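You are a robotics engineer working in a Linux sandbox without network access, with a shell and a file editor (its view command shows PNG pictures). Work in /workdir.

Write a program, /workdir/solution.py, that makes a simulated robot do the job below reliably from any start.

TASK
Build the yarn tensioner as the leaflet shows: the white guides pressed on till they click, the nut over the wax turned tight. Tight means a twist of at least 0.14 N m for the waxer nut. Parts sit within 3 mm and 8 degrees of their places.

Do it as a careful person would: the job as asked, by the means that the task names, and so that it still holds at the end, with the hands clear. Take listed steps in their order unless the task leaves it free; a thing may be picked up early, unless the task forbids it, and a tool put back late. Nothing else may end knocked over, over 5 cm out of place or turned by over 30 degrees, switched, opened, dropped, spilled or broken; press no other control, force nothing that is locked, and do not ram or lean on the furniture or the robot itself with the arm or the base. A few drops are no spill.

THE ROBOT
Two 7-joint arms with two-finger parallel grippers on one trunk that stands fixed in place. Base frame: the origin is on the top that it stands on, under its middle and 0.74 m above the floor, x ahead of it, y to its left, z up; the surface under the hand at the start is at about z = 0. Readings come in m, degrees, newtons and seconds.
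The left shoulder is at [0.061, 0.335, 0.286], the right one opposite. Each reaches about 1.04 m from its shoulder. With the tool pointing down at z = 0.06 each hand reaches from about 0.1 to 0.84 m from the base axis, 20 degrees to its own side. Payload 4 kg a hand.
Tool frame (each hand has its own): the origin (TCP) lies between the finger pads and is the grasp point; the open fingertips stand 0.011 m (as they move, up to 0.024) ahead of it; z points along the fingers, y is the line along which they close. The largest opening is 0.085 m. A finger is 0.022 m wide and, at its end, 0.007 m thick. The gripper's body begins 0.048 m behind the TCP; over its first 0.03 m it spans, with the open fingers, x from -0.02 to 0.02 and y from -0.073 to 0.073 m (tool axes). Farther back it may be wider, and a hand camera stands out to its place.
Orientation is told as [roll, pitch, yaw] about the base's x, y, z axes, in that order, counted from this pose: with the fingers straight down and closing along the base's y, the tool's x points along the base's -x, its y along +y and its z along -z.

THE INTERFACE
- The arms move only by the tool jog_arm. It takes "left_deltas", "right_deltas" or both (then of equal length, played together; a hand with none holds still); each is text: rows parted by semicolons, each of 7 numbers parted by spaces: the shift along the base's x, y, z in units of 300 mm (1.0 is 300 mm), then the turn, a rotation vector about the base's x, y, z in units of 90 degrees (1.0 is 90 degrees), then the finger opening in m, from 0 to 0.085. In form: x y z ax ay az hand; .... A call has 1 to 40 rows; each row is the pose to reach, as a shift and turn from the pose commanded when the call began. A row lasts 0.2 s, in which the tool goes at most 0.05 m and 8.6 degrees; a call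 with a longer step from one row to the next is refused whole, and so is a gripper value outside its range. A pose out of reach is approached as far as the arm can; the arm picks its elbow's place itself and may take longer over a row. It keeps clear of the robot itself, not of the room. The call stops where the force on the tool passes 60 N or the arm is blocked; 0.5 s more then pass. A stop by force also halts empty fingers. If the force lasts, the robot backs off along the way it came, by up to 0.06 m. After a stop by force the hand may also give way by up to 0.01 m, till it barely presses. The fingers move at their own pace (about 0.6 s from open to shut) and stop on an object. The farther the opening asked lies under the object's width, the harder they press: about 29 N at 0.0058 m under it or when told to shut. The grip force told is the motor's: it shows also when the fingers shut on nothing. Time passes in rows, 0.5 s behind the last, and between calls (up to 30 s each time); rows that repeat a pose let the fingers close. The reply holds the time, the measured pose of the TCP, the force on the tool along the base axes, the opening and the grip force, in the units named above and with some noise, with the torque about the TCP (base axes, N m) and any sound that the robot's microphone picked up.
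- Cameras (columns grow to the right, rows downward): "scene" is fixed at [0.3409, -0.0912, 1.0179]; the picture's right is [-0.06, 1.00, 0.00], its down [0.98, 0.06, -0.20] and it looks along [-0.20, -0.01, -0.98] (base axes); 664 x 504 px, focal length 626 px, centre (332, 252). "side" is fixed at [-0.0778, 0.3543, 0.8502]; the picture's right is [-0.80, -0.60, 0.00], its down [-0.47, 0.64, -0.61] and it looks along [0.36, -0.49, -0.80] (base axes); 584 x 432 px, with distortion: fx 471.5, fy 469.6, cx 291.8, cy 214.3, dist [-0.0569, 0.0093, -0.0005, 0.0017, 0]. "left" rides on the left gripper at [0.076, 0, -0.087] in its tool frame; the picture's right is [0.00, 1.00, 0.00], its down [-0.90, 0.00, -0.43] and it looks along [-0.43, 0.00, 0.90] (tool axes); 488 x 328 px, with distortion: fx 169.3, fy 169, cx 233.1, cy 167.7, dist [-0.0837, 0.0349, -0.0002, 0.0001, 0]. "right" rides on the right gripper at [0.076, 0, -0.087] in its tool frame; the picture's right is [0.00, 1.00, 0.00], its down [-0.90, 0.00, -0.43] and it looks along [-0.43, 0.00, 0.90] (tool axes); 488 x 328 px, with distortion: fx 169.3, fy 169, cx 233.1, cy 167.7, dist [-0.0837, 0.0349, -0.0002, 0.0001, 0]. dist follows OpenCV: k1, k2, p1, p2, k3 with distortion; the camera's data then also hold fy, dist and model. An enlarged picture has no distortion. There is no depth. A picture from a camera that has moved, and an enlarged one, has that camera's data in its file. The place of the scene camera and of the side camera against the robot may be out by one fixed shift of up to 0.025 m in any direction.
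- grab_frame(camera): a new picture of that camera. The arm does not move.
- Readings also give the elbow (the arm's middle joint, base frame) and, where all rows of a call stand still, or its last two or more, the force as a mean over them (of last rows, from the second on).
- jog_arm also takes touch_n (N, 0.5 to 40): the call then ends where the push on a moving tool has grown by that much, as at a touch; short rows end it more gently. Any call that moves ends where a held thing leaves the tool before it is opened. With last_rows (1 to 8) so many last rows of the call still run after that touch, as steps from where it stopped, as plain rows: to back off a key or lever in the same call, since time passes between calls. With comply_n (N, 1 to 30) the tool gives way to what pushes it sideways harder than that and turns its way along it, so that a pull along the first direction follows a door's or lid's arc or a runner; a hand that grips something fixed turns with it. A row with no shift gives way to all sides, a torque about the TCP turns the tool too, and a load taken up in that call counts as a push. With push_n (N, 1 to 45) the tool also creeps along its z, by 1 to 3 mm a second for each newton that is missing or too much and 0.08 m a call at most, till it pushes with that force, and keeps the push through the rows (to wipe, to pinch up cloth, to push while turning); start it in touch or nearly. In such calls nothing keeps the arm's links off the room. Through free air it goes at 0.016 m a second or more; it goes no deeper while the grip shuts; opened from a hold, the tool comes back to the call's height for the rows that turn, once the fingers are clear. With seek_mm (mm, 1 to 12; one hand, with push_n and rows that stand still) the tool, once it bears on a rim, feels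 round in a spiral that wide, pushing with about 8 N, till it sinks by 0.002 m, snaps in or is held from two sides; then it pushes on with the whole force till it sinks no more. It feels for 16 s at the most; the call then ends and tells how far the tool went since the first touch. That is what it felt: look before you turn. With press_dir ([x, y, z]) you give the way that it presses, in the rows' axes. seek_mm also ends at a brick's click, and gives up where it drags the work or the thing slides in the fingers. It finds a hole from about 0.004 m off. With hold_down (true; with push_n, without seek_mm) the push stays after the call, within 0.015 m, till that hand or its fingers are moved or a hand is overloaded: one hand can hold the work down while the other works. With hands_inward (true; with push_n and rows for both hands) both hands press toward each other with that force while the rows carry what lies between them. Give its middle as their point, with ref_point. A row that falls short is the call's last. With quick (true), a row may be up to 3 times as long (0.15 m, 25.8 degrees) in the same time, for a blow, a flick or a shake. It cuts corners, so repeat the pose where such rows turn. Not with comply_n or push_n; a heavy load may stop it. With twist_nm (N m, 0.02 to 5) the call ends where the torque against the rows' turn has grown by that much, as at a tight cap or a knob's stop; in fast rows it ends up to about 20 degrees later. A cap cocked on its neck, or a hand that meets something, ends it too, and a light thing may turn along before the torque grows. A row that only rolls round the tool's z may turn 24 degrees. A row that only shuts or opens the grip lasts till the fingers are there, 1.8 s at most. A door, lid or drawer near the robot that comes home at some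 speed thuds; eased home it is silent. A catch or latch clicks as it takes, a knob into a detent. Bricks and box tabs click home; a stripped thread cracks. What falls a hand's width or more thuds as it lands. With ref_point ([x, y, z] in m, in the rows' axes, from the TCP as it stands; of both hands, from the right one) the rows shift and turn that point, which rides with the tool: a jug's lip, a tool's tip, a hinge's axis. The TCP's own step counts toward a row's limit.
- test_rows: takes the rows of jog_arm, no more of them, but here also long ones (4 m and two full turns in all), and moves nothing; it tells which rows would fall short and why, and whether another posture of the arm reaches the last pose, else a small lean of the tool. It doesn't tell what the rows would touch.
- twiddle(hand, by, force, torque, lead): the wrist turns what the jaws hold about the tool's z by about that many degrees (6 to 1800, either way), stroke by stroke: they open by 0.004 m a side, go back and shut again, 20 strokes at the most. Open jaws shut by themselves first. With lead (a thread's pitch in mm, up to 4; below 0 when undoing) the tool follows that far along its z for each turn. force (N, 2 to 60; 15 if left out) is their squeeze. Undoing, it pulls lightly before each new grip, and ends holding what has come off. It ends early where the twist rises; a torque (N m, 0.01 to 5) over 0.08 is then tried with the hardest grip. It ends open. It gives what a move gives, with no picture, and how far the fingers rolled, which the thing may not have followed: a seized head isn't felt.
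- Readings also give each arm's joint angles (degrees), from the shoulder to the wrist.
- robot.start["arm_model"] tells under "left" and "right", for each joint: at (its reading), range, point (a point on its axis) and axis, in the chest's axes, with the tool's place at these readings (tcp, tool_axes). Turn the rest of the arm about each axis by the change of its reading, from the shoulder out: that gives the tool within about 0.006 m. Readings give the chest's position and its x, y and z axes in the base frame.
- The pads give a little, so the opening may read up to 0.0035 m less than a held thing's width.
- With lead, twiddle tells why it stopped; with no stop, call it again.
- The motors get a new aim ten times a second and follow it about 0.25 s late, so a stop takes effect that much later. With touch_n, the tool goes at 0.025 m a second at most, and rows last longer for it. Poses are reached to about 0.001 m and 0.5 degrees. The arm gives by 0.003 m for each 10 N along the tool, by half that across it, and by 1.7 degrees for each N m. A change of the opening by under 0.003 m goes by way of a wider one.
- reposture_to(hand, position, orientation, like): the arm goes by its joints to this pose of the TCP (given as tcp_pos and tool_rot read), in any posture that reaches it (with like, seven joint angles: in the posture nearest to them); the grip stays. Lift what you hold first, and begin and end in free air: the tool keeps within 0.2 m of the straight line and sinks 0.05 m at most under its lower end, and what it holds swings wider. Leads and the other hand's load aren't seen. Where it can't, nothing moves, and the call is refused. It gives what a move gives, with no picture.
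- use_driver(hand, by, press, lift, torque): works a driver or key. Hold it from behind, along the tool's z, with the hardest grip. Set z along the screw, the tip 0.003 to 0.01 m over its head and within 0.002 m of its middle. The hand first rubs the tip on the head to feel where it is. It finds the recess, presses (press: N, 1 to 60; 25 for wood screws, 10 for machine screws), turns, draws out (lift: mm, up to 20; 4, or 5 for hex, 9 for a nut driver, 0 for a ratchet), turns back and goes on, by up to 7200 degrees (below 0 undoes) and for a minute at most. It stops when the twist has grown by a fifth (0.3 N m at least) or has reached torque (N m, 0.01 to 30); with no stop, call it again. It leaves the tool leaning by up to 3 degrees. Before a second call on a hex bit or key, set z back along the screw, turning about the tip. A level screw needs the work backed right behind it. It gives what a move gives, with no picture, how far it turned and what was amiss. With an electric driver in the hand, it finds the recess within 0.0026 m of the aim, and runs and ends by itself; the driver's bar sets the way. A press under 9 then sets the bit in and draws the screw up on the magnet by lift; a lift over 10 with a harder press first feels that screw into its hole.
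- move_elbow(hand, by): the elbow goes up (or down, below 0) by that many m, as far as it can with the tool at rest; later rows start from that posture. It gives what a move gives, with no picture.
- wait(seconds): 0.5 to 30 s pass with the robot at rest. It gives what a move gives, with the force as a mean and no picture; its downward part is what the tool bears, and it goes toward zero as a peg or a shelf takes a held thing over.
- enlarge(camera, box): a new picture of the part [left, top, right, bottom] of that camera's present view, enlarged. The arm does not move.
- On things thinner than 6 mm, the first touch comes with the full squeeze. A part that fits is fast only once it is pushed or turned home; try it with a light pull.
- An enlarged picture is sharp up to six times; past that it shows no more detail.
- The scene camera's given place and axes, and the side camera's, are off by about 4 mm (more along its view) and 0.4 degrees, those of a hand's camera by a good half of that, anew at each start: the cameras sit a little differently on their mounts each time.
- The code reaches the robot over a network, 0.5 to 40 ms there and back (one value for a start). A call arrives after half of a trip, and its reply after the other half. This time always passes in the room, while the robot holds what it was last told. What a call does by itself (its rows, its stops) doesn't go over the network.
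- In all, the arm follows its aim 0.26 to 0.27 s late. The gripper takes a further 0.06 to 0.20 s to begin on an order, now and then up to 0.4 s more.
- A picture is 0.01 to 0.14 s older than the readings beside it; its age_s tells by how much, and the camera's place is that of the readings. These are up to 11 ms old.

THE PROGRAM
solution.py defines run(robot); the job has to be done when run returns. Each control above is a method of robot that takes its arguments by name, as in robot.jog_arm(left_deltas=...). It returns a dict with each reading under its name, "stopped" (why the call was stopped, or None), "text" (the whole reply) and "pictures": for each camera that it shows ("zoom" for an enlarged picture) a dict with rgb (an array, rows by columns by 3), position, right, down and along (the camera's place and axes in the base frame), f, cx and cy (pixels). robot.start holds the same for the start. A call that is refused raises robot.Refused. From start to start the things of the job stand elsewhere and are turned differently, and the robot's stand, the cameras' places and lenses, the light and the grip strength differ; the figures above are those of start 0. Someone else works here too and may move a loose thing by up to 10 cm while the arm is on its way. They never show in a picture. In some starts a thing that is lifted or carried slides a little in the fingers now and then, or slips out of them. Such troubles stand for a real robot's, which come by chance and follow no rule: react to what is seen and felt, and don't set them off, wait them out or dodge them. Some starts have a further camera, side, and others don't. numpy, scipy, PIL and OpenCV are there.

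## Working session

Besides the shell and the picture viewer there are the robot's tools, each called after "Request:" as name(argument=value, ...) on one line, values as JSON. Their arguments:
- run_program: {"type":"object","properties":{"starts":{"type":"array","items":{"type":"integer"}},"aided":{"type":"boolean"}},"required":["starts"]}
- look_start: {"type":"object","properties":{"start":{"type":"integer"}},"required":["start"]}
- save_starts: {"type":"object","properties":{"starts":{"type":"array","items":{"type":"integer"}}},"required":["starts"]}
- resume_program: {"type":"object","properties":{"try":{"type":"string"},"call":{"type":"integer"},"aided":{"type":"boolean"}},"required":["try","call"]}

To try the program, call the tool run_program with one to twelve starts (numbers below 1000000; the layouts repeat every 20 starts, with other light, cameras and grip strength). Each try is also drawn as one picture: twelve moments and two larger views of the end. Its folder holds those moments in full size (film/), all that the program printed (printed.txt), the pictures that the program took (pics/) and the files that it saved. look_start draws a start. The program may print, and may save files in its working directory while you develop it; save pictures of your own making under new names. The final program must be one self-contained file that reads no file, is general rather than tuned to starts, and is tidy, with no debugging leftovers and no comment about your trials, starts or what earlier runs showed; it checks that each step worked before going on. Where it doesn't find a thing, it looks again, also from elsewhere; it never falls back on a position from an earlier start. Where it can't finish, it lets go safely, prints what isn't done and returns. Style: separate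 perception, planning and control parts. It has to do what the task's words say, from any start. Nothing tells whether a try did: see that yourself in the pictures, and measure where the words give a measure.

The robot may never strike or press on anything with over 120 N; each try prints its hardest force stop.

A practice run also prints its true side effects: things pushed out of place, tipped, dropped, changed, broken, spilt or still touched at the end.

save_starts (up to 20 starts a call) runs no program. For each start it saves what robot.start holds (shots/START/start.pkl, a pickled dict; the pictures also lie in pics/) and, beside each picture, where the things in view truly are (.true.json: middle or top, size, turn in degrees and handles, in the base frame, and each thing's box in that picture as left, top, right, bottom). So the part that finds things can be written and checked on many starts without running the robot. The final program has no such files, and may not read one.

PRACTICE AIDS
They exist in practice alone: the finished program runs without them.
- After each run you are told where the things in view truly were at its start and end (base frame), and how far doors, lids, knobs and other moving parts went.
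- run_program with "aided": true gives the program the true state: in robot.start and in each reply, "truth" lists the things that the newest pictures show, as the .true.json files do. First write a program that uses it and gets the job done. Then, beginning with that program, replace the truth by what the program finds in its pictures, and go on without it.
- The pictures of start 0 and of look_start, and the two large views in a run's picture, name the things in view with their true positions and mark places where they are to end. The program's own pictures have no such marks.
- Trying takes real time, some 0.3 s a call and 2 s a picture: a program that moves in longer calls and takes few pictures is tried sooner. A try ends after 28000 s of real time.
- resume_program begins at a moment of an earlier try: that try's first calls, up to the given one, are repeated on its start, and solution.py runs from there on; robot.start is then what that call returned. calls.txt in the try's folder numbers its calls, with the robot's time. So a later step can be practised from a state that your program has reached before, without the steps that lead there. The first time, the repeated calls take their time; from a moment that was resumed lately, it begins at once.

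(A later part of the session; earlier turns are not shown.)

```bash
cd /workdir/dev; cat a_geometry.py b_shapes.py b_parts.py
```

```text
"""Builds the yarn tensioner of the leaflet with a two-armed robot.

The file has five parts: the geometry of the job, perception (pictures to poses), planning
(poses to collision-free motions), control (motions to robot calls) and the job itself.
Lengths are in m and angles in degrees, in the robot's base frame unless a name says otherwise.
"""
from contextlib import suppress
from dataclasses import dataclass, field
from functools import cached_property, lru_cache
from itertools import product

import cv2
import numpy as np
from numpy.lib.stride_tricks import sliding_window_view
from scipy.linalg import block_diag
from scipy.spatial.transform import Rotation

# ======================================================================================
# Geometry
# ======================================================================================

MM = 0.001
UP = np.array([0.0, 0.0, 1.0])
TOOL_DOWN = np.diag([-1.0, 1.0, -1.0])
HANDS = ("left", "right")


def unit(v):
    v = np.asarray(v, float)
    return v / np.maximum(np.linalg.norm(v, axis=-1, keepdims=True), 1e-12)


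def turn(axis, degrees):
    """Rotation matrix (or a stack of them) about an axis."""
    return Rotation.from_rotvec(np.multiply.outer(np.radians(degrees), unit(axis))).as_matrix()


def turn_between(a, b):
    """The smallest rotation that takes direction a to direction b."""
    axis = np.cross(a, b)
    if np.linalg.norm(axis) < 1e-9:
        axis = frame_about(a)[:, 0]
    return turn(axis, angle_between(a, b))


def angle_between(a, b):
    return np.degrees(np.arccos(np.clip(np.sum(unit(a) * unit(b), axis=-1), -1, 1)))


def turn_size(a, b):
    """The angle of the rotation between two orientations."""
    return np.degrees(Rotation.from_matrix(a @ np.swapaxes(b, -1, -2)).magnitude())


def heading(degrees):
    a = np.radians(degrees)
    return np.stack([np.cos(a), np.sin(a), np.zeros_like(a)], axis=-1)


def frame_about(z, x_hint=None):
    """A right-handed frame with the given z axis and its x axis nearest to the hint."""
    z = unit(z)
    if x_hint is None:
        x_hint = np.eye(3)[np.argmin(np.abs(z))]
    y = unit(np.cross(z, x_hint))
    return np.column_stack([np.cross(y, z), y, z])


@dataclass(frozen=True)
class Pose:
    """A rigid placement: position p and rotation matrix R."""
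    p: np.ndarray
    R: np.ndarray

    def __matmul__(self, other):
        return Pose(self.p + self.R @ other.p, self.R @ other.R)

    def inverse(self):
        return Pose(-self.R.T @ self.p, self.R.T)

    def apply(self, points):
        return np.asarray(points) @ self.R.T + self.p

    def local(self, points):
        return (np.asarray(points) - self.p) @ self.R

    def shifted(self, by):
        return Pose(self.p + by, self.R)

    @property
    def axis(self):
        return self.R[:, 2]


IDENTITY = Pose(np.zeros(3), np.eye(3))


def spun(degrees):
    """The pose that only turns about z."""
    return Pose(np.zeros(3), turn(UP, degrees))




class Block:
    """A box along its frame's axes, given by its x, y and z ranges in mm.

    crispness tells how much its edges count in a fit."""

    def __init__(self, x, y, z, crispness=1.0):
        self.crispness = crispness
        self.low, self.high = np.sort(np.array([x, y, z], float) * MM).T
        self.middle, self.half = (self.low + self.high) / 2, (self.high - self.low) / 2

    def distance(self, points):
        out = np.abs(points - self.middle) - self.half
        return np.linalg.norm(np.maximum(out, 0), axis=-1) + np.minimum(out.max(axis=-1), 0)

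    def hides(self, points, eye, grown=-0.1 * MM):
        """Whether the box, grown a little, stands between each point and the eye."""
        ray = eye - points + 1e-12
        a, b = (self.low - grown - points) / ray, (self.high + grown - points) / ray
        enter, leave = np.minimum(a, b).max(axis=-1), np.maximum(a, b).min(axis=-1)
        return (enter < leave) & (leave > 0) & (enter < 1) & (self.half.min() + grown > 0)

    def edges(self, eye, spacing):
        """Points on the box's edges, their directions and the length that each stands for."""
        for along in np.flatnonzero(self.half > 0):
            count = int(np.ceil(2 * self.half[along] / spacing))
            steps = (np.arange(count) + 0.5) / count * 2 - 1
            signs = [[0] if i == along or self.half[i] == 0 else [-1, 1] for i in range(3)]
            for corner in product(*signs):
                points = self.middle + self.half * (corner + np.outer(steps, np.eye(3)[along]))
                yield (points, np.tile(np.eye(3)[along], (count, 1)),
                       self.crispness * 2 * self.half[along] / count)

    def skin(self, spacing):
        """Points that cover the box's surface."""
        lines = [np.linspace(a, b, int(np.ceil((b - a) / spacing)) + 1)
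                 for a, b in zip(self.low, self.high)]
        points = np.stack(np.meshgrid(*lines), axis=-1).reshape(-1, 3)
        return points[self.distance(points) > -1e-9]


class Lathe:
    """A turned solid about an upright axis at x, from its (radius, height) outline in mm.

    The outline runs from the bottom's middle outward, up, and back in. Its corners show as lines
    in a picture, except for the plain ones, which show only against the background."""
    CELL = 0.2 * MM

    def __init__(self, outline, x=0.0, plain=()):
        self.outline, self.at = np.array(outline, float) * MM, np.array([x * MM, 0.0, 0.0])
        self.plain = plain
        self.radius = self.outline[:, 0].max()
        self.bottom, self.top = self.outline[:, 1].min(), self.outline[:, 1].max()
        cells = np.round((self.outline - [0, self.bottom]) / self.CELL).astype(np.int32)
        self.section = cv2.fillPoly(np.zeros(cells.max(axis=0)[::-1] + 2, np.uint8), [cells], 1)
        self.section = cv2.erode(np.pad(self.section, ((1, 1), (0, 0))), np.ones((3, 3), np.uint8))

    def distance(self, points):
        """Distance from the cylinder that just holds the solid."""
        local = points - self.at
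        side = np.hypot(local[..., 0], local[..., 1]) - self.radius
        end = np.maximum(local[..., 2] - self.top, self.bottom - local[..., 2])
        return np.hypot(np.maximum(side, 0), np.maximum(end, 0)) + np.minimum(
            np.maximum(side, end), 0)

    def hides(self, points, eye):
        """Whether the solid stands between each point and the eye."""
        middle = self.at + UP * (self.bottom + self.top) / 2
        size = np.hypot(self.radius, (self.top - self.bottom) / 2)
        ray, hidden = unit(eye - points), np.zeros(len(points), bool)
        nearest = np.sum((middle - points) * ray, axis=1)
        near = np.linalg.norm(points + ray * nearest[:, None] - middle, axis=1) < size
        steps = np.maximum(nearest[near, None] + np.arange(-size, size, 0.7 * MM), 0)
        x, y, z = np.moveaxis(points[near, None] - self.at + steps[..., None] * ray[near, None],
                              -1, 0)
        rows = np.clip((z - self.bottom) / self.CELL + 1.5, 0, self.section.shape[0] - 1)
        columns = np.minimum(np.hypot(x, y) / self.CELL + 0.5, self.section.shape[1] - 1)
        hidden[near] = self.section[rows.astype(int), columns.astype(int)].any(axis=1)
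        return hidden

    def edges(self, eye, spacing):
        """Points on the creases and on the silhouette, as for a block."""
        eye = eye - self.at
        off, bearing = max(np.hypot(*eye[:2]), 1e-6), np.degrees(np.arctan2(eye[1], eye[0]))
        runs = np.roll(self.outline, -1, axis=0) - self.outline
        normals = unit(runs[:, ::-1] * [1, -1])
        for i, (radius, z) in enumerate(self.outline):
            if radius == 0:
                continue
            count = 4 * int(np.ceil(np.pi * radius / spacing / 2))
            angles = (np.arange(count) + 0.5) * 360 / count
            facing = [n[0] * (off * np.cos(np.radians(angles)) - radius) + n[1] * (eye[2] - z) > 0
                      for n in (normals[i - 1], normals[i])]
            angles = bearing + angles[facing[0] ^ facing[1] if i in self.plain
                                      else facing[0] | facing[1]]
            yield (self.at + radius * heading(angles) + z * UP, heading(angles + 90),
                   2 * np.pi * radius / count)
            grazing = normals[i, 0] * radius + normals[i, 1] * (z - eye[2])
            if abs(grazing) < normals[i, 0] * off:
                count = int(np.ceil(np.linalg.norm(runs[i]) / spacing))
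                r, h = (self.outline[i] + np.outer(np.arange(count) + 0.5, runs[i] / count)).T
                for side in (-1, 1):
                    out = heading(bearing + side * np.degrees(
                        np.arccos(grazing / (normals[i, 0] * off))))
                    yield (self.at + np.outer(r, out) + np.outer(h, UP),
                           np.tile(unit(runs[i, 0] * out + runs[i, 1] * UP), (count, 1)),
                           np.linalg.norm(runs[i]) / count)


class Shape:
    """A rigid thing made of solids; spacing (mm) is how closely its edges are sampled."""

    def __init__(self, *solids, spacing):
        self.solids, self.spacing = solids, spacing * MM

    def distance(self, points):
        return np.min([solid.distance(points) for solid in self.solids], axis=0)

    def hides(self, points, eye):
        return np.any([solid.hides(points, eye) for solid in self.solids], axis=0)

    def edges(self, eye):
        """The edge points seen from the eye, their directions and their lengths as seen."""
        pieces = [piece for solid in self.solids for piece in solid.edges(eye, self.spacing)]
        points, directions = (np.concatenate([piece[i] for piece in pieces]) for i in (0, 1))
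        lengths = np.concatenate([np.full(len(piece[0]), piece[2]) for piece in pieces])
        lengths *= np.linalg.norm(np.cross(directions, unit(eye - points)), axis=1)
        seen = ~self.hides(points, eye)
        return points[seen], directions[seen], lengths[seen]


# ======================================================================================
# The things of the job
# ======================================================================================

@dataclass(frozen=True, eq=False)
class Kind:
    """A sort of part. Its frame lies in its middle, with z pointing up once it is in place.

    colour holds the mean and the spread of its lightness, redness and blueness against the bench;
    band is the stretch of its axis (mm) that is full width, for the pads to hold; mouth is the
    height (mm) at which its hole begins."""
    name: str
    outline: list
    colour: tuple
    band: tuple
    mouth: float
    reversible: bool = False
    plain: tuple = ()

    @cached_property
    def body(self):
        return Lathe(self.outline, plain=self.plain)

    @cached_property
    def shape(self):
        return Shape(self.body, spacing=1.5 if self.body.radius > 15 * MM else 1.0)

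    @cached_property
    def skin(self):
        """Points that cover the part's surface."""
        corners = self.body.outline
        section = np.concatenate([
            np.linspace(a, b, int(np.linalg.norm(b - a) / (4 * MM)) + 1, endpoint=False)
            for a, b in zip(corners, np.roll(corners, -1, axis=0))])
        around = heading(np.arange(0, 360, 15))
        return (section[:, :1, None] * around + section[:, 1:, None] * UP).reshape(-1, 3)

    @property
    def width(self):
        return 2 * self.body.radius


def ring(radius, height, bore, mouth, chamfer):
    """The outline of a ring that is alike at both ends."""
    h, lead = height / 2, mouth - bore
    half = [(bore, h - lead), (mouth, h), (radius - chamfer, h), (radius, h - chamfer)]
    return [(r, -z) for r, z in half] + half[::-1]


BRASS = ((-0.1, 0.17, -0.37), (0.35, 0.05, 0.11))
GUIDE = Kind("porcelain guide",
             [(3.3, -17), (4.2, -18), (8.8, -18), (9, -3), (7.3, -1.5), (6.7, 0.5), (7.3, 2.5),
              (9, 4), (9, 14.5), (8.4, 16.5), (6.8, 17.7), (5, 18), (0, 18), (0, -3), (3.3, -3)],
             ((0.36, 0.02, -0.01), (0.17, 0.03, 0.03)), (-17, 14.5), -18,
             plain=(4, 5, 6, 7, 8, 9, 10, 11, 14))
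CUP = Kind("brass cup",
           [(3.55, -3.9), (4.15, -5), (19.1, -5), (19.95, -3.9), (19.85, 5), (17.9, 5),
            (17.9, -2.3), (4.2, -2.3), (3.55, -3.1)], BRASS, (-4, 5), -5)
DISC = Kind("steel disc", [(r, -z) for r, z in CUP.outline[::-1]],
            ((0.23, 0.0, 0.04), (0.27, 0.03, 0.045)), (-5, 4), 2.3)
RED = Kind("red weight", ring(11, 15, 3.55, 4.4, 0.4),
           ((-0.12, 0.55, -0.01), (0.18, 0.12, 0.04)), (-7, 7), -7.5, reversible=True)
BLUE = Kind("blue weight", ring(11, 23, 3.55, 4.4, 0.4),
            ((-0.1, -0.15, 0.35), (0.18, 0.04, 0.07)), (-11, 11), -11.5, reversible=True)
WAX = Kind("wax roll", [(0, -9), (18.2, -9), (19, -8), (19, 8), (18.2, 9), (0, 9)],
           ((0.25, 0.1, -0.37), (0.2, 0.025, 0.06)), (-8, 8), -9, reversible=True)
COVER = Kind("wax cover", ring(17, 10, 6.75, 7.7, 0.45),
             ((-0.48, 0.01, 0.05), (0.15, 0.025, 0.03)), (-4.5, 4.5), -5, reversible=True)
NUT = Kind("waxer nut", [(3.45, -6.3), (4.3, -7.5), (8, -7.5), (8, -3), (12.95, -3), (12.95, 7.5),
                         (4.3, 7.5), (3.45, 6.3)], BRASS, (-3, 7.5), -7.5)
KINDS = (GUIDE, DISC, CUP, RED, BLUE, WAX, COVER, NUT)
WAX_HOLE = Shape(*(Block((-half, half), (-half, half), (z, z))
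                   for half, z in ((5.8, 9.0), (4.85, 8.0))), spacing=0.5)

# The bed's frame lies on the bench under its middle, with x toward the waxer; sizes in mm.
PLATE = 16.0
FAR_PIN, OUTER_POST, MIDDLE_POST, WAXER, NEAR_PIN = -121.05, -62.1, 3.0, 67.1, 122.1
PIN_TIP, POST_TIP, STUD_TIP = 35.0, 64.0, 61.5


def round_post(x, boss, tip):
    return (Lathe([(0, PLATE), (11, PLATE), (11, boss), (0, boss)], x),
            Lathe([(0, boss), (3, boss), (3, tip - 3), (1.2, tip), (0, tip)], x, plain=(1, 2)))


BED = Shape(Block((-139.6, 139.6), (-39.8, 39.8), (2, 13.6), 0.3),
            Block((-70.1, 10.1), (-35.7, -26.3), (16.3, 16.3), 2.0),
            *round_post(FAR_PIN, 20, PIN_TIP), *round_post(NEAR_PIN, 20, PIN_TIP),
            *round_post(OUTER_POST, 27, POST_TIP), *round_post(MIDDLE_POST, 27, POST_TIP),
            Lathe([(0, PLATE), (16, PLATE), (16, 26.8), (0, 26.8)], WAXER),
            Block((WAXER - 4.5, WAXER + 4.5), (-4.5, 4.5), (26.8, 53)),
            Lathe([(0, 53), (2.8, 53), (2.8, 60), (2, STUD_TIP), (0, STUD_TIP)], WAXER,
                  plain=(1, 2)), spacing=3.0)
BED_PLATE = Block((-140, 140), (-40, 40), (0, PLATE))
BOARD = Block((-90, 90), (-125, 125), (0, 9))
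BED_COLOUR = ((-0.34, -0.095, -0.01), (0.15, 0.035, 0.03))
BOARD_COLOUR = ((-0.09, -0.08, 0.12), (0.2, 0.03, 0.035))
PAPER_COLOUR = ((0.55, 0.02, 0.01), (0.2, 0.04, 0.04))


@dataclass(frozen=True, eq=False)
class Seat:
    """The place of a part on the bed: its middle, and the tip of the post it goes over (mm)."""
    kind: Kind
    where: str
    x: float
    height: float
    tip: float

    def __str__(self):
        return f"the {self.kind.name} on the {self.where}"

    @property
    def pose(self):
        return Pose(np.array([self.x, 0, self.height]) * MM, np.eye(3))

    @cached_property
    def solid(self):
        return Lathe([(r, z + self.height) for r, z in self.kind.outline], self.x, self.kind.plain)

    @property
    def travel(self):
        """How far the part goes down from where its hole meets the tip."""
        return (self.tip - self.height - self.kind.mouth) * MM


STEPS = (Seat(GUIDE, "pin by the outer post", FAR_PIN, 38.0, PIN_TIP),
         Seat(GUIDE, "pin by the waxer", NEAR_PIN, 38.0, PIN_TIP),
         Seat(DISC, "outer post", OUTER_POST, 24.7, POST_TIP),
         Seat(DISC, "middle post", MIDDLE_POST, 24.7, POST_TIP),
         Seat(CUP, "outer post", OUTER_POST, 34.7, POST_TIP),
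         Seat(CUP, "middle post", MIDDLE_POST, 34.7, POST_TIP),
         Seat(RED, "outer post", OUTER_POST, 39.9, POST_TIP),
         Seat(BLUE, "middle post", MIDDLE_POST, 43.9, POST_TIP),
         Seat(WAX, "square post", WAXER, 36.0, STUD_TIP),
         Seat(COVER, "square post", WAXER, 50.0, STUD_TIP),
         Seat(NUT, "waxer's stud", WAXER, 62.5, STUD_TIP))

# The leaflet's frame lies in the middle of its lower edge, with y away from the robot.
LEAFLET_HEM = Block((-210, 210), (0, 10), (0, 0))
LEAFLET_LEAN = Pose(np.zeros(3), turn([1, 0, 0], -36))
LEAFLET = Block((-225, 225), (0, 250), (0, 335))
WALLS = (Block((216, 999), (-999, 999), (0, 999)), Block((-999, 999), (-999, -630), (0, 999)),
         Block((-34, 999), (-999, 999), (740, 999)))
BENCH = Block((-999, 1999), (-1999, 1999), (-99, 0))
MAST = (Lathe([(0, 0), (52, 0), (52, 80), (0, 80)]), Block((-40, 72), (-32, 32), (70, 115)),
        Lathe([(0, 0), (30, 0), (30, 1100), (0, 1100)]))
ARM_FOOT = Lathe([(0, 0), (52, 0), (52, 335), (0, 335)])

HAND_BODY = (Block((-36, 36), (-38, 38), (-135, -80)), Block((30, 105), (-16, 16), (-125, -80)),
             Block((0, 92), (-50, 50), (-162, -133)))
OPEN = 0.085


def fingertip(opening):
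    """How far the fingertips stand ahead of the TCP."""
    return np.interp(opening, [0.02, 0.04, 0.06, OPEN], [0.0239, 0.0224, 0.0187, 0.0109])


def finger_blocks(opening):
    """The pads, the fingers and their linkage in the tool frame."""
    gap, tip = opening / 2 / MM, fingertip(opening) / MM
    parts = [(11, gap, gap + 7.5, tip - 38, tip), (8, gap + 7, gap + 15, tip - 40, tip - 4),
             (20, gap, gap + 31, tip - 62, tip - 40), (20, 0, 58 + 0.36 * gap, -95, tip - 62)]
    return [Block((-x, x), (side * inner, side * outer), (back, front))
            for x, inner, outer, back, front in parts for side in (-1, 1)]


def clearance(obstacles, clouds, radii=0.0, enough=0.03):
    """How far each cloud of balls stays from the obstacles, told up to enough.

    Obstacles are (solid, pose, gap) triples; their gaps are counted as part of them."""
    middles = clouds.mean(axis=1)
    sizes = np.max(np.linalg.norm(clouds - middles[:, None], axis=2) + radii, axis=1)
    least = np.zeros(len(clouds)) + enough
    for solid, pose, gap in obstacles:
        near = solid.distance(pose.local(middles)) - sizes - gap < least
        if near.any():
            distances = solid.distance(pose.local(clouds[near])) - radii - gap
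            least[near] = np.minimum(least[near], distances.min(axis=1))
    return least


@dataclass(eq=False)
class Part:
    """A part at a pose; credibility tells, from 0 to about 1, how well pictures bore it out."""
    kind: Kind
    pose: Pose
    credibility: float = 0.0

    @property
    def skin(self):
        return self.pose.apply(self.kind.skin)

    def overlaps(self, other):
        core = self.pose.apply(0.6 * self.kind.skin)
        return other.kind.body.distance(other.pose.local(core)).min() < 0


@dataclass
class Scene:
    """What is known of the bench: where things lie, and which seats of the bed are filled."""
    feet: list
    leaflet: Pose = None
    bed: Pose = None
    boards: list = field(default_factory=list)
    loose: list = field(default_factory=list)
    built: list = field(default_factory=list)

    def missing(self, kind):
        """How many parts of a kind are neither built in nor known to lie somewhere."""
        return (sum(seat.kind is kind for seat in STEPS)
                - sum(thing.kind is kind for thing in self.built + self.loose))

    def on_bench(self, point):
        return point[0] > -0.04 and point[1] - self.leaflet.p[1] < 0.65

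    def slabs(self):
        return [(BOARD, pose) for pose in self.boards] + [(BED_PLATE, self.bed)] * bool(self.bed)

    def resting(self, kind, pose):
        """The pose raised or lowered till the part just touches the bench, a board or the bed."""
        skin = pose.apply(0.98 * kind.skin)
        ground = np.zeros(len(skin))
        for block, at in self.slabs():
            over = np.all(np.abs(at.local(skin)[:, :2]) < block.half[:2], axis=1)
            ground[over] = np.maximum(ground[over], block.high[2])
        return pose.shifted(UP * np.max(ground - skin[:, 2]))

    def room(self):
        """The obstacles that are large and never move."""
        solids = [(solid, IDENTITY) for solid in MAST] + [(ARM_FOOT, at) for at in self.feet]
        if self.leaflet:
            solids += [(LEAFLET, self.leaflet @ LEAFLET_LEAN)]
            solids += [(wall, IDENTITY.shifted(self.leaflet.p)) for wall in WALLS]
        return [(solid, pose, 10 * MM) for solid, pose in solids]

    def ground(self):
        return [(solid, pose, 1.3 * MM) for solid, pose in [(BENCH, IDENTITY)] + self.slabs()]

    def bed_shape(self):
        """The bed with what has been built on it."""
        return Shape(*BED.solids, *(seat.solid for seat in self.built), spacing=BED.spacing / MM)

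    def obstacles(self, but=None):
        posts = self.bed_shape().solids[2:] if self.bed else ()
        return (self.room() + self.ground() + [(solid, self.bed, 1.0 * MM) for solid in posts]
                + [(part.kind.body, part.pose, 2.5 * MM) for part in self.loose if part is not but])
```

```bash
cd /workdir/dev; cat c_kin.py e_plan.py
```

```text
# ======================================================================================
# Planning
# ======================================================================================

ROW_TURN, TRAVEL_STEP, CARRY_STEP = 7.5, 0.04, 0.025
YAW_STEP = 15
PITCHES = (0, 12, -12, 22, -22, 32, -32, 45, -45, 60, -60, 75, 90, 105, 120, -120, 135)
LET_GO_PLAY = 9 * MM
HOVER, LIFT, SIGHTING = 0.055, 0.05, 0.04
ROUTE_GAP = 14 * MM
LEAST_MARGINS = np.array([10, 5, 10, 2, 10, 4, 25])
EASY_MARGINS = np.array([30, 25, 30, 10, 30, 20, 70])


class Kinematics:
    """One arm as a ball shoulder, a hinged elbow and a ball wrist; all methods take stacks."""

    def __init__(self, model, chest):
        placed, points, axes = Pose(np.array(chest, float), np.eye(3)), [], []
        for point, axis, reading in zip(model["point"], model["axis"], model["at"]):
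            points.append(placed.apply(point))
            axes.append(placed.R @ axis)
            R = turn(axis, -reading)
            placed = placed @ Pose(point - R @ point, R)
        heights = [points[1][2], points[3][2], points[5][2], placed.apply(model["tcp"])[2]]
        self.upper, self.fore, self.hand = np.diff(heights)
        self.shoulder = np.array([*points[0][:2], heights[0]])
        self.sign = np.sign([axis[1] + axis[2] for axis in axes])
        self.limits = np.array(model["range"], float)
        self.flange = placed.R @ np.array(model["tool_axes"]).T

    @staticmethod
    def _chain(angles):
        R = np.eye(3)
        for i, angle in enumerate(angles):
            R = R @ turn([0, 1, 0] if i % 2 else UP, angle)
        return R

    def forward(self, joints):
        """Elbow, wrist, tool position and tool rotation for rows of joint angles."""
        a = (np.atleast_2d(joints) * self.sign).T
        elbow = self.shoulder + self.upper * self._chain(a[:2])[:, :, 2]
        wrist = elbow + self.fore * self._chain(a[:4])[:, :, 2]
        R = self._chain(a)
        return elbow, wrist, wrist + self.hand * R[:, :, 2], R @ self.flange

    def inverse(self, p, R, swivel=0.0):
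        """Joint angles with the elbow up, swung out by swivel; NaN where out of reach."""
        p, R = np.reshape(p, (-1, 3)), np.reshape(R, (-1, 3, 3))
        span = p - self.hand * R[:, :, 2] - self.shoulder
        length, along = np.linalg.norm(span, axis=1), unit(span)
        bend = (length ** 2 - self.upper ** 2 - self.fore ** 2) / (2 * self.upper * self.fore)
        lift = np.arccos(np.clip((self.upper ** 2 + length ** 2 - self.fore ** 2)
                                 / (2 * self.upper * length), -1, 1))[:, None]
        above = unit(UP - along * along[:, 2:])
        swing = np.reshape(np.radians(swivel), (-1, 1))
        out = np.cos(swing) * above + np.sin(swing) * np.cross(along, above)
        upper = np.cos(lift) * along + np.sin(lift) * out
        a1, a2 = self._aim(upper, along)
        fore = np.einsum("nij,ni->nj", self._chain([a1, a2]), span - self.upper * upper)
        a3 = np.degrees(np.arctan2(fore[:, 1], fore[:, 0]))
        a4 = np.degrees(np.arccos(np.clip(bend, -1, 1)))
        rest = np.swapaxes(self._chain([a1, a2, a3, a4]), 1, 2) @ R @ self.flange.T
        a5, a6 = self._aim(rest[:, :, 2], np.array([[1.0, 0, 0]]))
        rest = np.swapaxes(self._chain([a5, a6]), 1, 2) @ rest
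        a7 = np.degrees(np.arctan2(rest[:, 1, 0], rest[:, 0, 0]))
        joints = np.column_stack([a1, a2, a3, a4, a5, a6, a7]) * self.sign
        joints[np.abs(bend) > 1] = np.nan
        return joints

    @staticmethod
    def _aim(direction, ahead):
        """Pan and tilt that point a z axis along direction, panning toward ahead."""
        side = np.where(np.sum(direction[:, :2] * ahead[:, :2], axis=1) < 0, -1.0, 1.0)
        return (np.degrees(np.arctan2(side * direction[:, 1], side * direction[:, 0])),
                side * np.degrees(np.arccos(np.clip(direction[:, 2], -1, 1))))

    def margin(self, joints):
        """Each joint's distance from its nearer limit, negative where out of reach."""
        gaps = np.minimum(joints - self.limits[:, 0], self.limits[:, 1] - joints)
        return np.nan_to_num(gaps, nan=-180.0)



def facing(yaw, lean=0.0):
    """The tool pointing down with its camera toward yaw; lean lifts the camera's side."""
    return turn(UP, yaw) @ turn([0, 1, 0], -lean) @ np.diag([1.0, -1.0, -1.0])


def between(start, goal, step):
    """Poses on the straight way to goal, at most step apart, without start."""
    twist = twist_between(start, goal)
    count = int(max(1, np.ceil(np.linalg.norm(twist[:3]) / step - 1e-6),
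                    np.ceil(np.degrees(np.linalg.norm(twist[3:])) / ROW_TURN)))
    return [nudged(start, twist * (i + 1) / count) for i in range(count)]


@lru_cache(maxsize=None)
def holds(kind, pitch):
    """The ways for the pads to hold a part across its width, pitched so far off its axis.

    They are (cost, tool pose in the part's frame) pairs, best first; the pads close along y."""
    low, high = np.array(kind.band) * MM
    band, tip = np.outer(np.linspace(low, high, 61), UP), fingertip(kind.width)
    R, way, found = facing(0, pitch), np.sign(pitch) or 1.0, []
    corners = np.array([[-11 * MM, 0, tip], [11 * MM, 0, tip]]) @ R.T
    span = np.ptp(corners[:, 0])
    reaches = {span / 2, span - 4 * MM, kind.body.radius - 1.7 * MM, 6 * MM} if pitch else {span / 2}
    for reach, height in product(reaches, (1.5, 2.2, 3, 4.5, 6, 7, 8.5, 11, 15, 20)):
        tool = Pose(np.array([way * (reach - np.max(way * corners[:, 0])), 0,
                              kind.body.bottom + height * MM - corners[:, 2].min()]), R)
        x, _, z = tool.local(band).T
        covered = (np.abs(x) < 10.5 * MM) & (z < tip) & (z > tip - 37 * MM)
        length = covered.mean() * (high - low)
        if length > 5.4 * MM:
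            found.append((16 * MM / min(length, 20 * MM) + 60 * abs(x[covered].mean())
                          - 5 * height * MM, tool))
    return sorted(found, key=lambda hold: hold[0])


@lru_cache(maxsize=None)
def hand_skin(opening):
    """Points on the fingers and on the rest of the hand, in the tool frame."""
    blocks = finger_blocks(opening)
    return (np.concatenate([block.skin(5.6 * MM) for block in blocks[:4]]),
            np.concatenate([block.skin(12 * MM) for block in (*blocks[4:], *HAND_BODY)]))


def above(height):
    """The function that raises a tool pose."""
    return lambda tool: tool.shifted(UP * height)


def before(distance):
    """The function that draws a grasp back the way that the hand comes to it."""
    return lambda tool: tool.shifted(unit(UP - tool.axis) * distance)


@dataclass
class Transfer:
    """One hand's way to take a part and put it elsewhere.

    grasp is the tool's pose in the part's frame; goal is the tool's pose as the part is let go."""
    hand: str
    part: Part
    grasp: Pose
    opening: float
    goal: Pose
    cost: float


class Planner:
    """Finds poses and routes for one arm that keep clear of the scene and of the parked arm."""

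    def __init__(self, kinematics, scene):
        self.kinematics, self.scene, self.neighbour = kinematics, scene, []
        outward = np.sign(kinematics.shoulder[1]) * np.arange(75, -16, -15)
        poses = [Pose(kinematics.shoulder * [1, 1, 0] + 0.2 * heading(way) + 0.44 * UP, facing(way))
                 for way in outward]
        self.park = poses[np.argmax(self.room_for(poses, OPEN, scene.room()))]

    def parked_body(self):
        """The arm at its parking place, as obstacles for the other one."""
        elbow, wrist, _, _ = (row[0] for row in self.kinematics.forward(self.joints([self.park])))
        solids = [(block, self.park) for block in (*finger_blocks(OPEN), *HAND_BODY)]
        for a, b in ((self.kinematics.shoulder, elbow), (elbow, wrist), (wrist, self.park.p)):
            end = np.linalg.norm(b - a) / MM + (45 if b is not self.park.p else -130)
            solids.append((Lathe([(0, -45), (50, -45), (50, end), (0, end)]),
                           Pose(a, frame_about(b - a))))
        return [(solid, pose, 15 * MM) for solid, pose in solids]

    def joints(self, tools):
        return self.kinematics.inverse([tool.p for tool in tools], [tool.R for tool in tools])

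    def strain(self, tools):
        """How awkward each tool pose is for the arm; infinite where it is out of reach."""
        margins = self.kinematics.margin(self.joints(tools))
        strain = np.maximum(1 - margins / EASY_MARGINS, 0).sum(axis=1)
        return np.where(np.all(margins > LEAST_MARGINS, axis=1), strain, np.inf)

    def room_for(self, tools, opening, obstacles, load=None):
        """The clearance of the arm, its hand and its load at each tool pose."""
        elbow, wrist, p, R = self.kinematics.forward(self.joints(tools))
        obstacles, (fingers, body) = obstacles + self.neighbour, hand_skin(round(opening, 3))
        upper = self.kinematics.shoulder * 0.6 + elbow * 0.4
        links = np.concatenate([np.linspace(a, b, 10, axis=1) for a, b in (
            (upper, elbow), (elbow, wrist), (wrist, p - 0.17 * R[:, :, 2]))], axis=1)
        least = clearance(obstacles, links, 45 * MM)
        for cloud, radius in [(fingers, 0.0), (body, 3 * MM)] + (
                [(load.skin[::2], 0.0)] if load else []):
            least = clearance(obstacles, p[:, None] + cloud @ np.swapaxes(R, 1, 2), radius, least)
        return least

    def _best(self, tools, costs, ways, obstacles, limit=np.inf):
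        """The index and cost of the cheapest tool pose whose ways are all free, or None.

        Each way is a function that gives a pose for a tool pose, and the opening there."""
        costs = costs + self.strain(tools)
        order = [i for i in np.argsort(costs) if costs[i] < limit]
        for batch in np.split(np.array(order, int), [2, 8, 24]):
            for way, opening in ways:
                if len(batch):
                    batch = batch[np.isfinite(self.strain([way(tools[i]) for i in batch]))]
                if len(batch):
                    batch = batch[self.room_for([way(tools[i]) for i in batch], opening,
                                                obstacles) > 0]
            if len(batch):
                return batch[0], costs[batch[0]]
        return None

    def take(self, part, grasps, limit=np.inf):
        """The best of these grasps (tool poses in the part's frame), as (index, cost, opening)."""
        pose = self.scene.resting(part.kind, part.pose)
        pose = pose if abs(pose.p[2] - part.pose.p[2]) < 4.5 * MM else part.pose
        tools, width = [pose @ grasp for grasp in grasps], part.kind.width
        axes = np.array([tool.R[2, 1:] for tool in tools])
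        costs = 2.5 * (1 + axes[:, 1]) + 1.5 * np.abs(axes[:, 0])
        tips = np.array(list(product((-11 * MM, 11 * MM), (-width / 2, width / 2),
                                     [fingertip(width)])))
        costs[clearance(self.scene.ground(), np.array([t.apply(tips) for t in tools])) < 0] = np.inf
        for play, extra in ((16 * MM, 0.0), (7 * MM, 0.5)):
            ways = [(above(0), width), (above(LIFT), width)] + [
                (before(back), width + play) for back in (0, 0.012, 0.028, HOVER)]
            best = self._best(tools, costs + extra, ways, self.scene.obstacles(but=part), limit)
            if best:
                return *best, width + play
        return None

    def put(self, kind, tools, rise, limit=np.inf):
        """The best of these tool poses for letting a part go, as (index, cost) or None.

        The hand comes straight down from rise above, and leaves the same way."""
        ways = [(above(0), kind.width)] + [(above(height), kind.width + LET_GO_PLAY)
                                           for height in (0, 0.015, 0.04, rise)]
        return self._best(tools, np.zeros(len(tools)), ways, self.scene.obstacles(), limit)

    def stroke(self, seat, held):
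        """The tool pose from which the nut can be turned farthest, with that angle, or None."""
        yaws = np.arange(0, -360, -YAW_STEP)
        tools = [self.scene.bed @ seat.pose @ spun(yaw) @ held.inverse() for yaw in yaws]
        raised = [tool.shifted(UP * (seat.travel + HOVER)) for tool in tools]
        strain = self.strain(tools) + self.strain(raised)
        free = np.flatnonzero(np.isfinite(strain))
        if len(free):
            gaps = self.room_for([tools[i] for i in free], NUT.width + LET_GO_PLAY,
                                 self.scene.obstacles())
            strain[free[gaps < 1 * MM]] = np.inf
        runs = [(np.roll(strain, -i)[:steps + 1].mean() + 12 / steps, i, steps)
                for i in range(len(tools)) for steps in range(3, 11)]
        cost, i, steps = min(runs)
        return (tools[i], steps * YAW_STEP, cost) if np.isfinite(cost) else None

    def fitting(self, seat, held):
        """The tool pose that sets a held part (in the tool frame) in its seat, and its cost."""
        if seat.kind is NUT:
            stroke = self.stroke(seat, held)
            return stroke and (stroke[0], stroke[2])
        yaws = np.arange(0, 360, 90 if seat.kind is WAX else YAW_STEP)
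        for drop in (0.0,) if seat.kind is GUIDE else (0.6 * MM, 2.5 * MM):
            tools = [(self.scene.bed @ seat.pose @ spun(yaw) @ held.inverse()).shifted(UP * drop)
                     for yaw in yaws]
            best = self.put(seat.kind, tools, seat.travel + SIGHTING)
            if best:
                return tools[best[0]], best[1] + 150 * drop
        return None

    def setting_down(self, kind, held, spot, tilt):
        """The tool pose that sets a held part down at a spot, at a tilt, and its cost."""
        level = Pose(held.p, frame_about(held.axis, np.cross([0, 1, 0], held.axis)))
        tools = []
        for lean in {tilt, -tilt}:
            rest = self.scene.resting(kind, Pose(spot, turn([0, 1, 0], lean)))
            tools += [Pose(rest.p, turn(UP, yaw) @ rest.R) @ level.inverse()
                      for yaw in np.arange(0, 360, 2 * YAW_STEP)]
        best = self.put(kind, tools, HOVER)
        return best and (tools[best[0]], best[1])

    def transfer(self, hand, part, placing, limit=np.inf):
        """The cheapest way to take a part and let it go as placing(held pose) finds, or None."""
        kind, best = part.kind, None
        flips = [IDENTITY]
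        if kind.reversible and part.pose.axis[2] < 0.5:
            flips.append(Pose(np.zeros(3), turn([1, 0, 0], 180)))
        for pitch, flip in product(PITCHES, flips):
            pose, options = part.pose @ flip, holds(kind, pitch)
            slant = abs(pitch) / 20 + 0.3 * (pitch < 0)
            if not options or slant + options[0][0] >= limit:
                continue
            level = np.cross(UP, pose.axis) if abs(pose.axis[2]) < 0.995 else pose.R[:, 1]
            first = np.degrees(np.arctan2(-level @ pose.R[:, 0], level @ pose.R[:, 1]))
            spins = [flip @ spun(first + spin) for spin in np.arange(0, 360, YAW_STEP)]
            clear = options[0][1].shifted(-options[0][1].axis * 0.02)
            taken = self.take(part, [spin @ clear for spin in spins], limit - slant - options[0][0])
            if not taken or kind is not WAX and not placing(self, clear.inverse()):
                continue
            for cost, hold in options:
                found = self._transfer_by(part, spins, hold, placing, limit - slant - cost)
                if found:
                    limit = slant + cost + found[3]
                    best = Transfer(hand, part, *found[:3], limit)
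                    break
        return best

    def _transfer_by(self, part, spins, hold, placing, limit):
        """Grasp, opening, goal and cost for one hold; the wax roll's spin counts at both ends."""
        spins = list(spins)
        for _ in range(6 if part.kind is WAX else 1):
            taken = spins and self.take(part, [spin @ hold for spin in spins], limit)
            if not taken:
                break
            spin = spins.pop(taken[0])
            placed = placing(self, hold.inverse() @ Pose(np.zeros(3), frame_about(
                UP, spin.R[0] if part.kind is WAX else [1, 0, 0])))
            if placed and taken[1] + placed[1] < limit:
                return spin @ hold, taken[2], placed[0], taken[1] + placed[1]
        return None

    def viewpoint(self, camera, point, distance, start, wish):
        """The tool pose that best aims the camera (given in the tool frame) at a point.

        wish tells how much it costs to look from each direction. Returns (pose, cost) or None."""
        tools = [Pose(point - R @ (camera.p + distance * camera.axis), R)
                 for yaw, lean in product(range(0, 360, 20), (-30, -15, 0, 15, 30, 50, 70))
                 for R in [facing(yaw, lean)]]
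        costs = wish(-np.array([tool.R @ camera.axis for tool in tools]))
        costs += np.nan_to_num(np.abs(self.joints(tools) - self.joints([start])).max(axis=1)) / 300
        best = self._best(tools, costs, [(above(-0.012), OPEN), (above(0), OPEN)],
                          self.scene.obstacles())
        return best and (tools[best[0]], best[1])

    def route(self, start, goal, opening, load=None):
        """Tool poses, a row apart, on a free way between two poses; None if there is none."""
        obstacles = self.scene.obstacles()
        ends = self.room_for([start, goal], opening, obstacles, load)
        outward = np.sign(self.kinematics.shoulder[1])
        detours = [Pose(np.array([0.33, outward * y, 0.3]), facing(0)) for y in (0.3, 0.1)]
        for detour, height in product([[]] + [[pose] for pose in detours],
                                      (0.0, 0.1, 0.14, 0.2, 0.27, 0.34)):
            raised = [pose.shifted(UP * max(height - pose.p[2], 0)) for pose in (start, goal)]
            stops = self.joints([start, raised[0], *detour, raised[1], goal])
            if np.isnan(stops).any():
                continue
            path = [pose for a, b in zip(stops, stops[1:])
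                    for pose in self._leg(a, b, CARRY_STEP if load else TRAVEL_STEP)]
            if self._is_free([start] + path, ends, opening, obstacles, load):
                return path
        return None

    def _leg(self, start, goal, step):
        """Tool poses along the straight way between two sets of joint angles, then a pause."""
        _, _, p, R = self.kinematics.forward(np.linspace(start, goal, 60))
        rows = np.maximum(np.linalg.norm(np.diff(p, axis=0), axis=1) / step,
                          turn_size(R[1:], R[:-1]) / ROW_TURN)
        rows = np.concatenate([[0], np.cumsum(rows)])
        marks = np.linspace(0, rows[-1], int(np.ceil(rows[-1] - 1e-3)) + 1)[1:]
        shares = np.interp(marks, rows, np.linspace(0, 1, 60))
        if not len(shares):
            return []
        _, _, p, R = self.kinematics.forward(start + np.outer([*shares, 1.0], goal - start))
        return [Pose(*pair) for pair in zip(p, R)]

    def _is_free(self, path, ends, opening, obstacles, load):
        """Whether a path keeps its distance; near its ends, as much as they have is enough."""
        poses = path[:1] + [pose for a, b in zip(path, path[1:])
                            for pose in (nudged(a, twist_between(a, b) / 2), b)]
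        if np.isnan(self.joints(poses)).any():
            return False
        steps = [np.linalg.norm(twist_between(a, b) * [1, 1, 1, 0.1, 0.1, 0.1])
                 for a, b in zip(poses, poses[1:])]
        gone = np.concatenate([[0], np.cumsum(steps)])
        wanted = np.minimum(ends[0] + 0.12 * gone, ends[1] + 0.12 * (gone[-1] - gone))
        wanted = np.minimum(wanted, ROUTE_GAP) - 1.5 * MM
        return all((self.room_for(poses[i::4], opening, obstacles, load) > wanted[i::4]).all()
                   for i in range(min(4, len(poses))))


def planners_for(kinematics, scene):
    planners = {hand: Planner(kinematics[hand], scene) for hand in HANDS}
    for hand, other in (HANDS, HANDS[::-1]):
        planners[hand].neighbour = planners[other].parked_body()
    return planners


def free_spots(scene, near):
    """Level places with room for a part, within reach of both arms, nearest to a point first."""
    spots = np.array([[x, y, 0.0] for x, y in product(np.arange(0.2, 0.5, 0.025),
                                                      np.arange(-0.3, 0.31, 0.025))])
    things = [item for item in scene.obstacles() if item[0] not in (BENCH, BOARD)]
    room = clearance(things, spots[:, None] + UP * 0.012, enough=0.08)
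    for board in scene.boards:
        edge = np.abs(board.local(spots)[:, :2]) - BOARD.half[:2]
        room[np.abs(edge.max(axis=1)) < 0.035] = 0
    costs = np.linalg.norm((spots - near)[:, :2], axis=1) + 5 * (0.08 - room) + np.abs(spots[:, 1])
    chosen = []
    for i in np.argsort(costs):
        if room[i] > 0.04 and all(np.linalg.norm(spots[i] - spot) > 0.07 for spot in chosen):
            chosen.append(spots[i])
    return chosen[:5]


def cheapest_transfer(planners, part, placing, active):
    """The cheapest transfer of either arm; the active one keeps the job if it is nearly as good."""
    own = planners[active].transfer(active, part, placing)
    other = HANDS[1 - HANDS.index(active)]
    return planners[other].transfer(other, part, placing, own.cost - 0.3 if own else np.inf) or own


def plan_fitting(planners, part, seat, active):
    """A transfer that takes the part straight to its seat, or None."""
    return cheapest_transfer(planners, part, lambda planner, held: planner.fitting(seat, held),
                             active)


def plan_relay(planners, part, seat, active):
    """A transfer that sets the part down nearer to upright, where it can be taken again."""
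    scene = planners[active].scene
    spots = free_spots(scene, (part.pose.p + (scene.bed @ seat.pose).p) / 2)
    for tilt, spot in product((0, 50, 90), spots):
        if tilt > angle_between(part.pose.axis, UP) - 20 and tilt:
            break
        found = cheapest_transfer(
            planners, part, lambda planner, held: planner.setting_down(part.kind, held, spot, tilt),
            active)
        if found:
            return found
    return None
```

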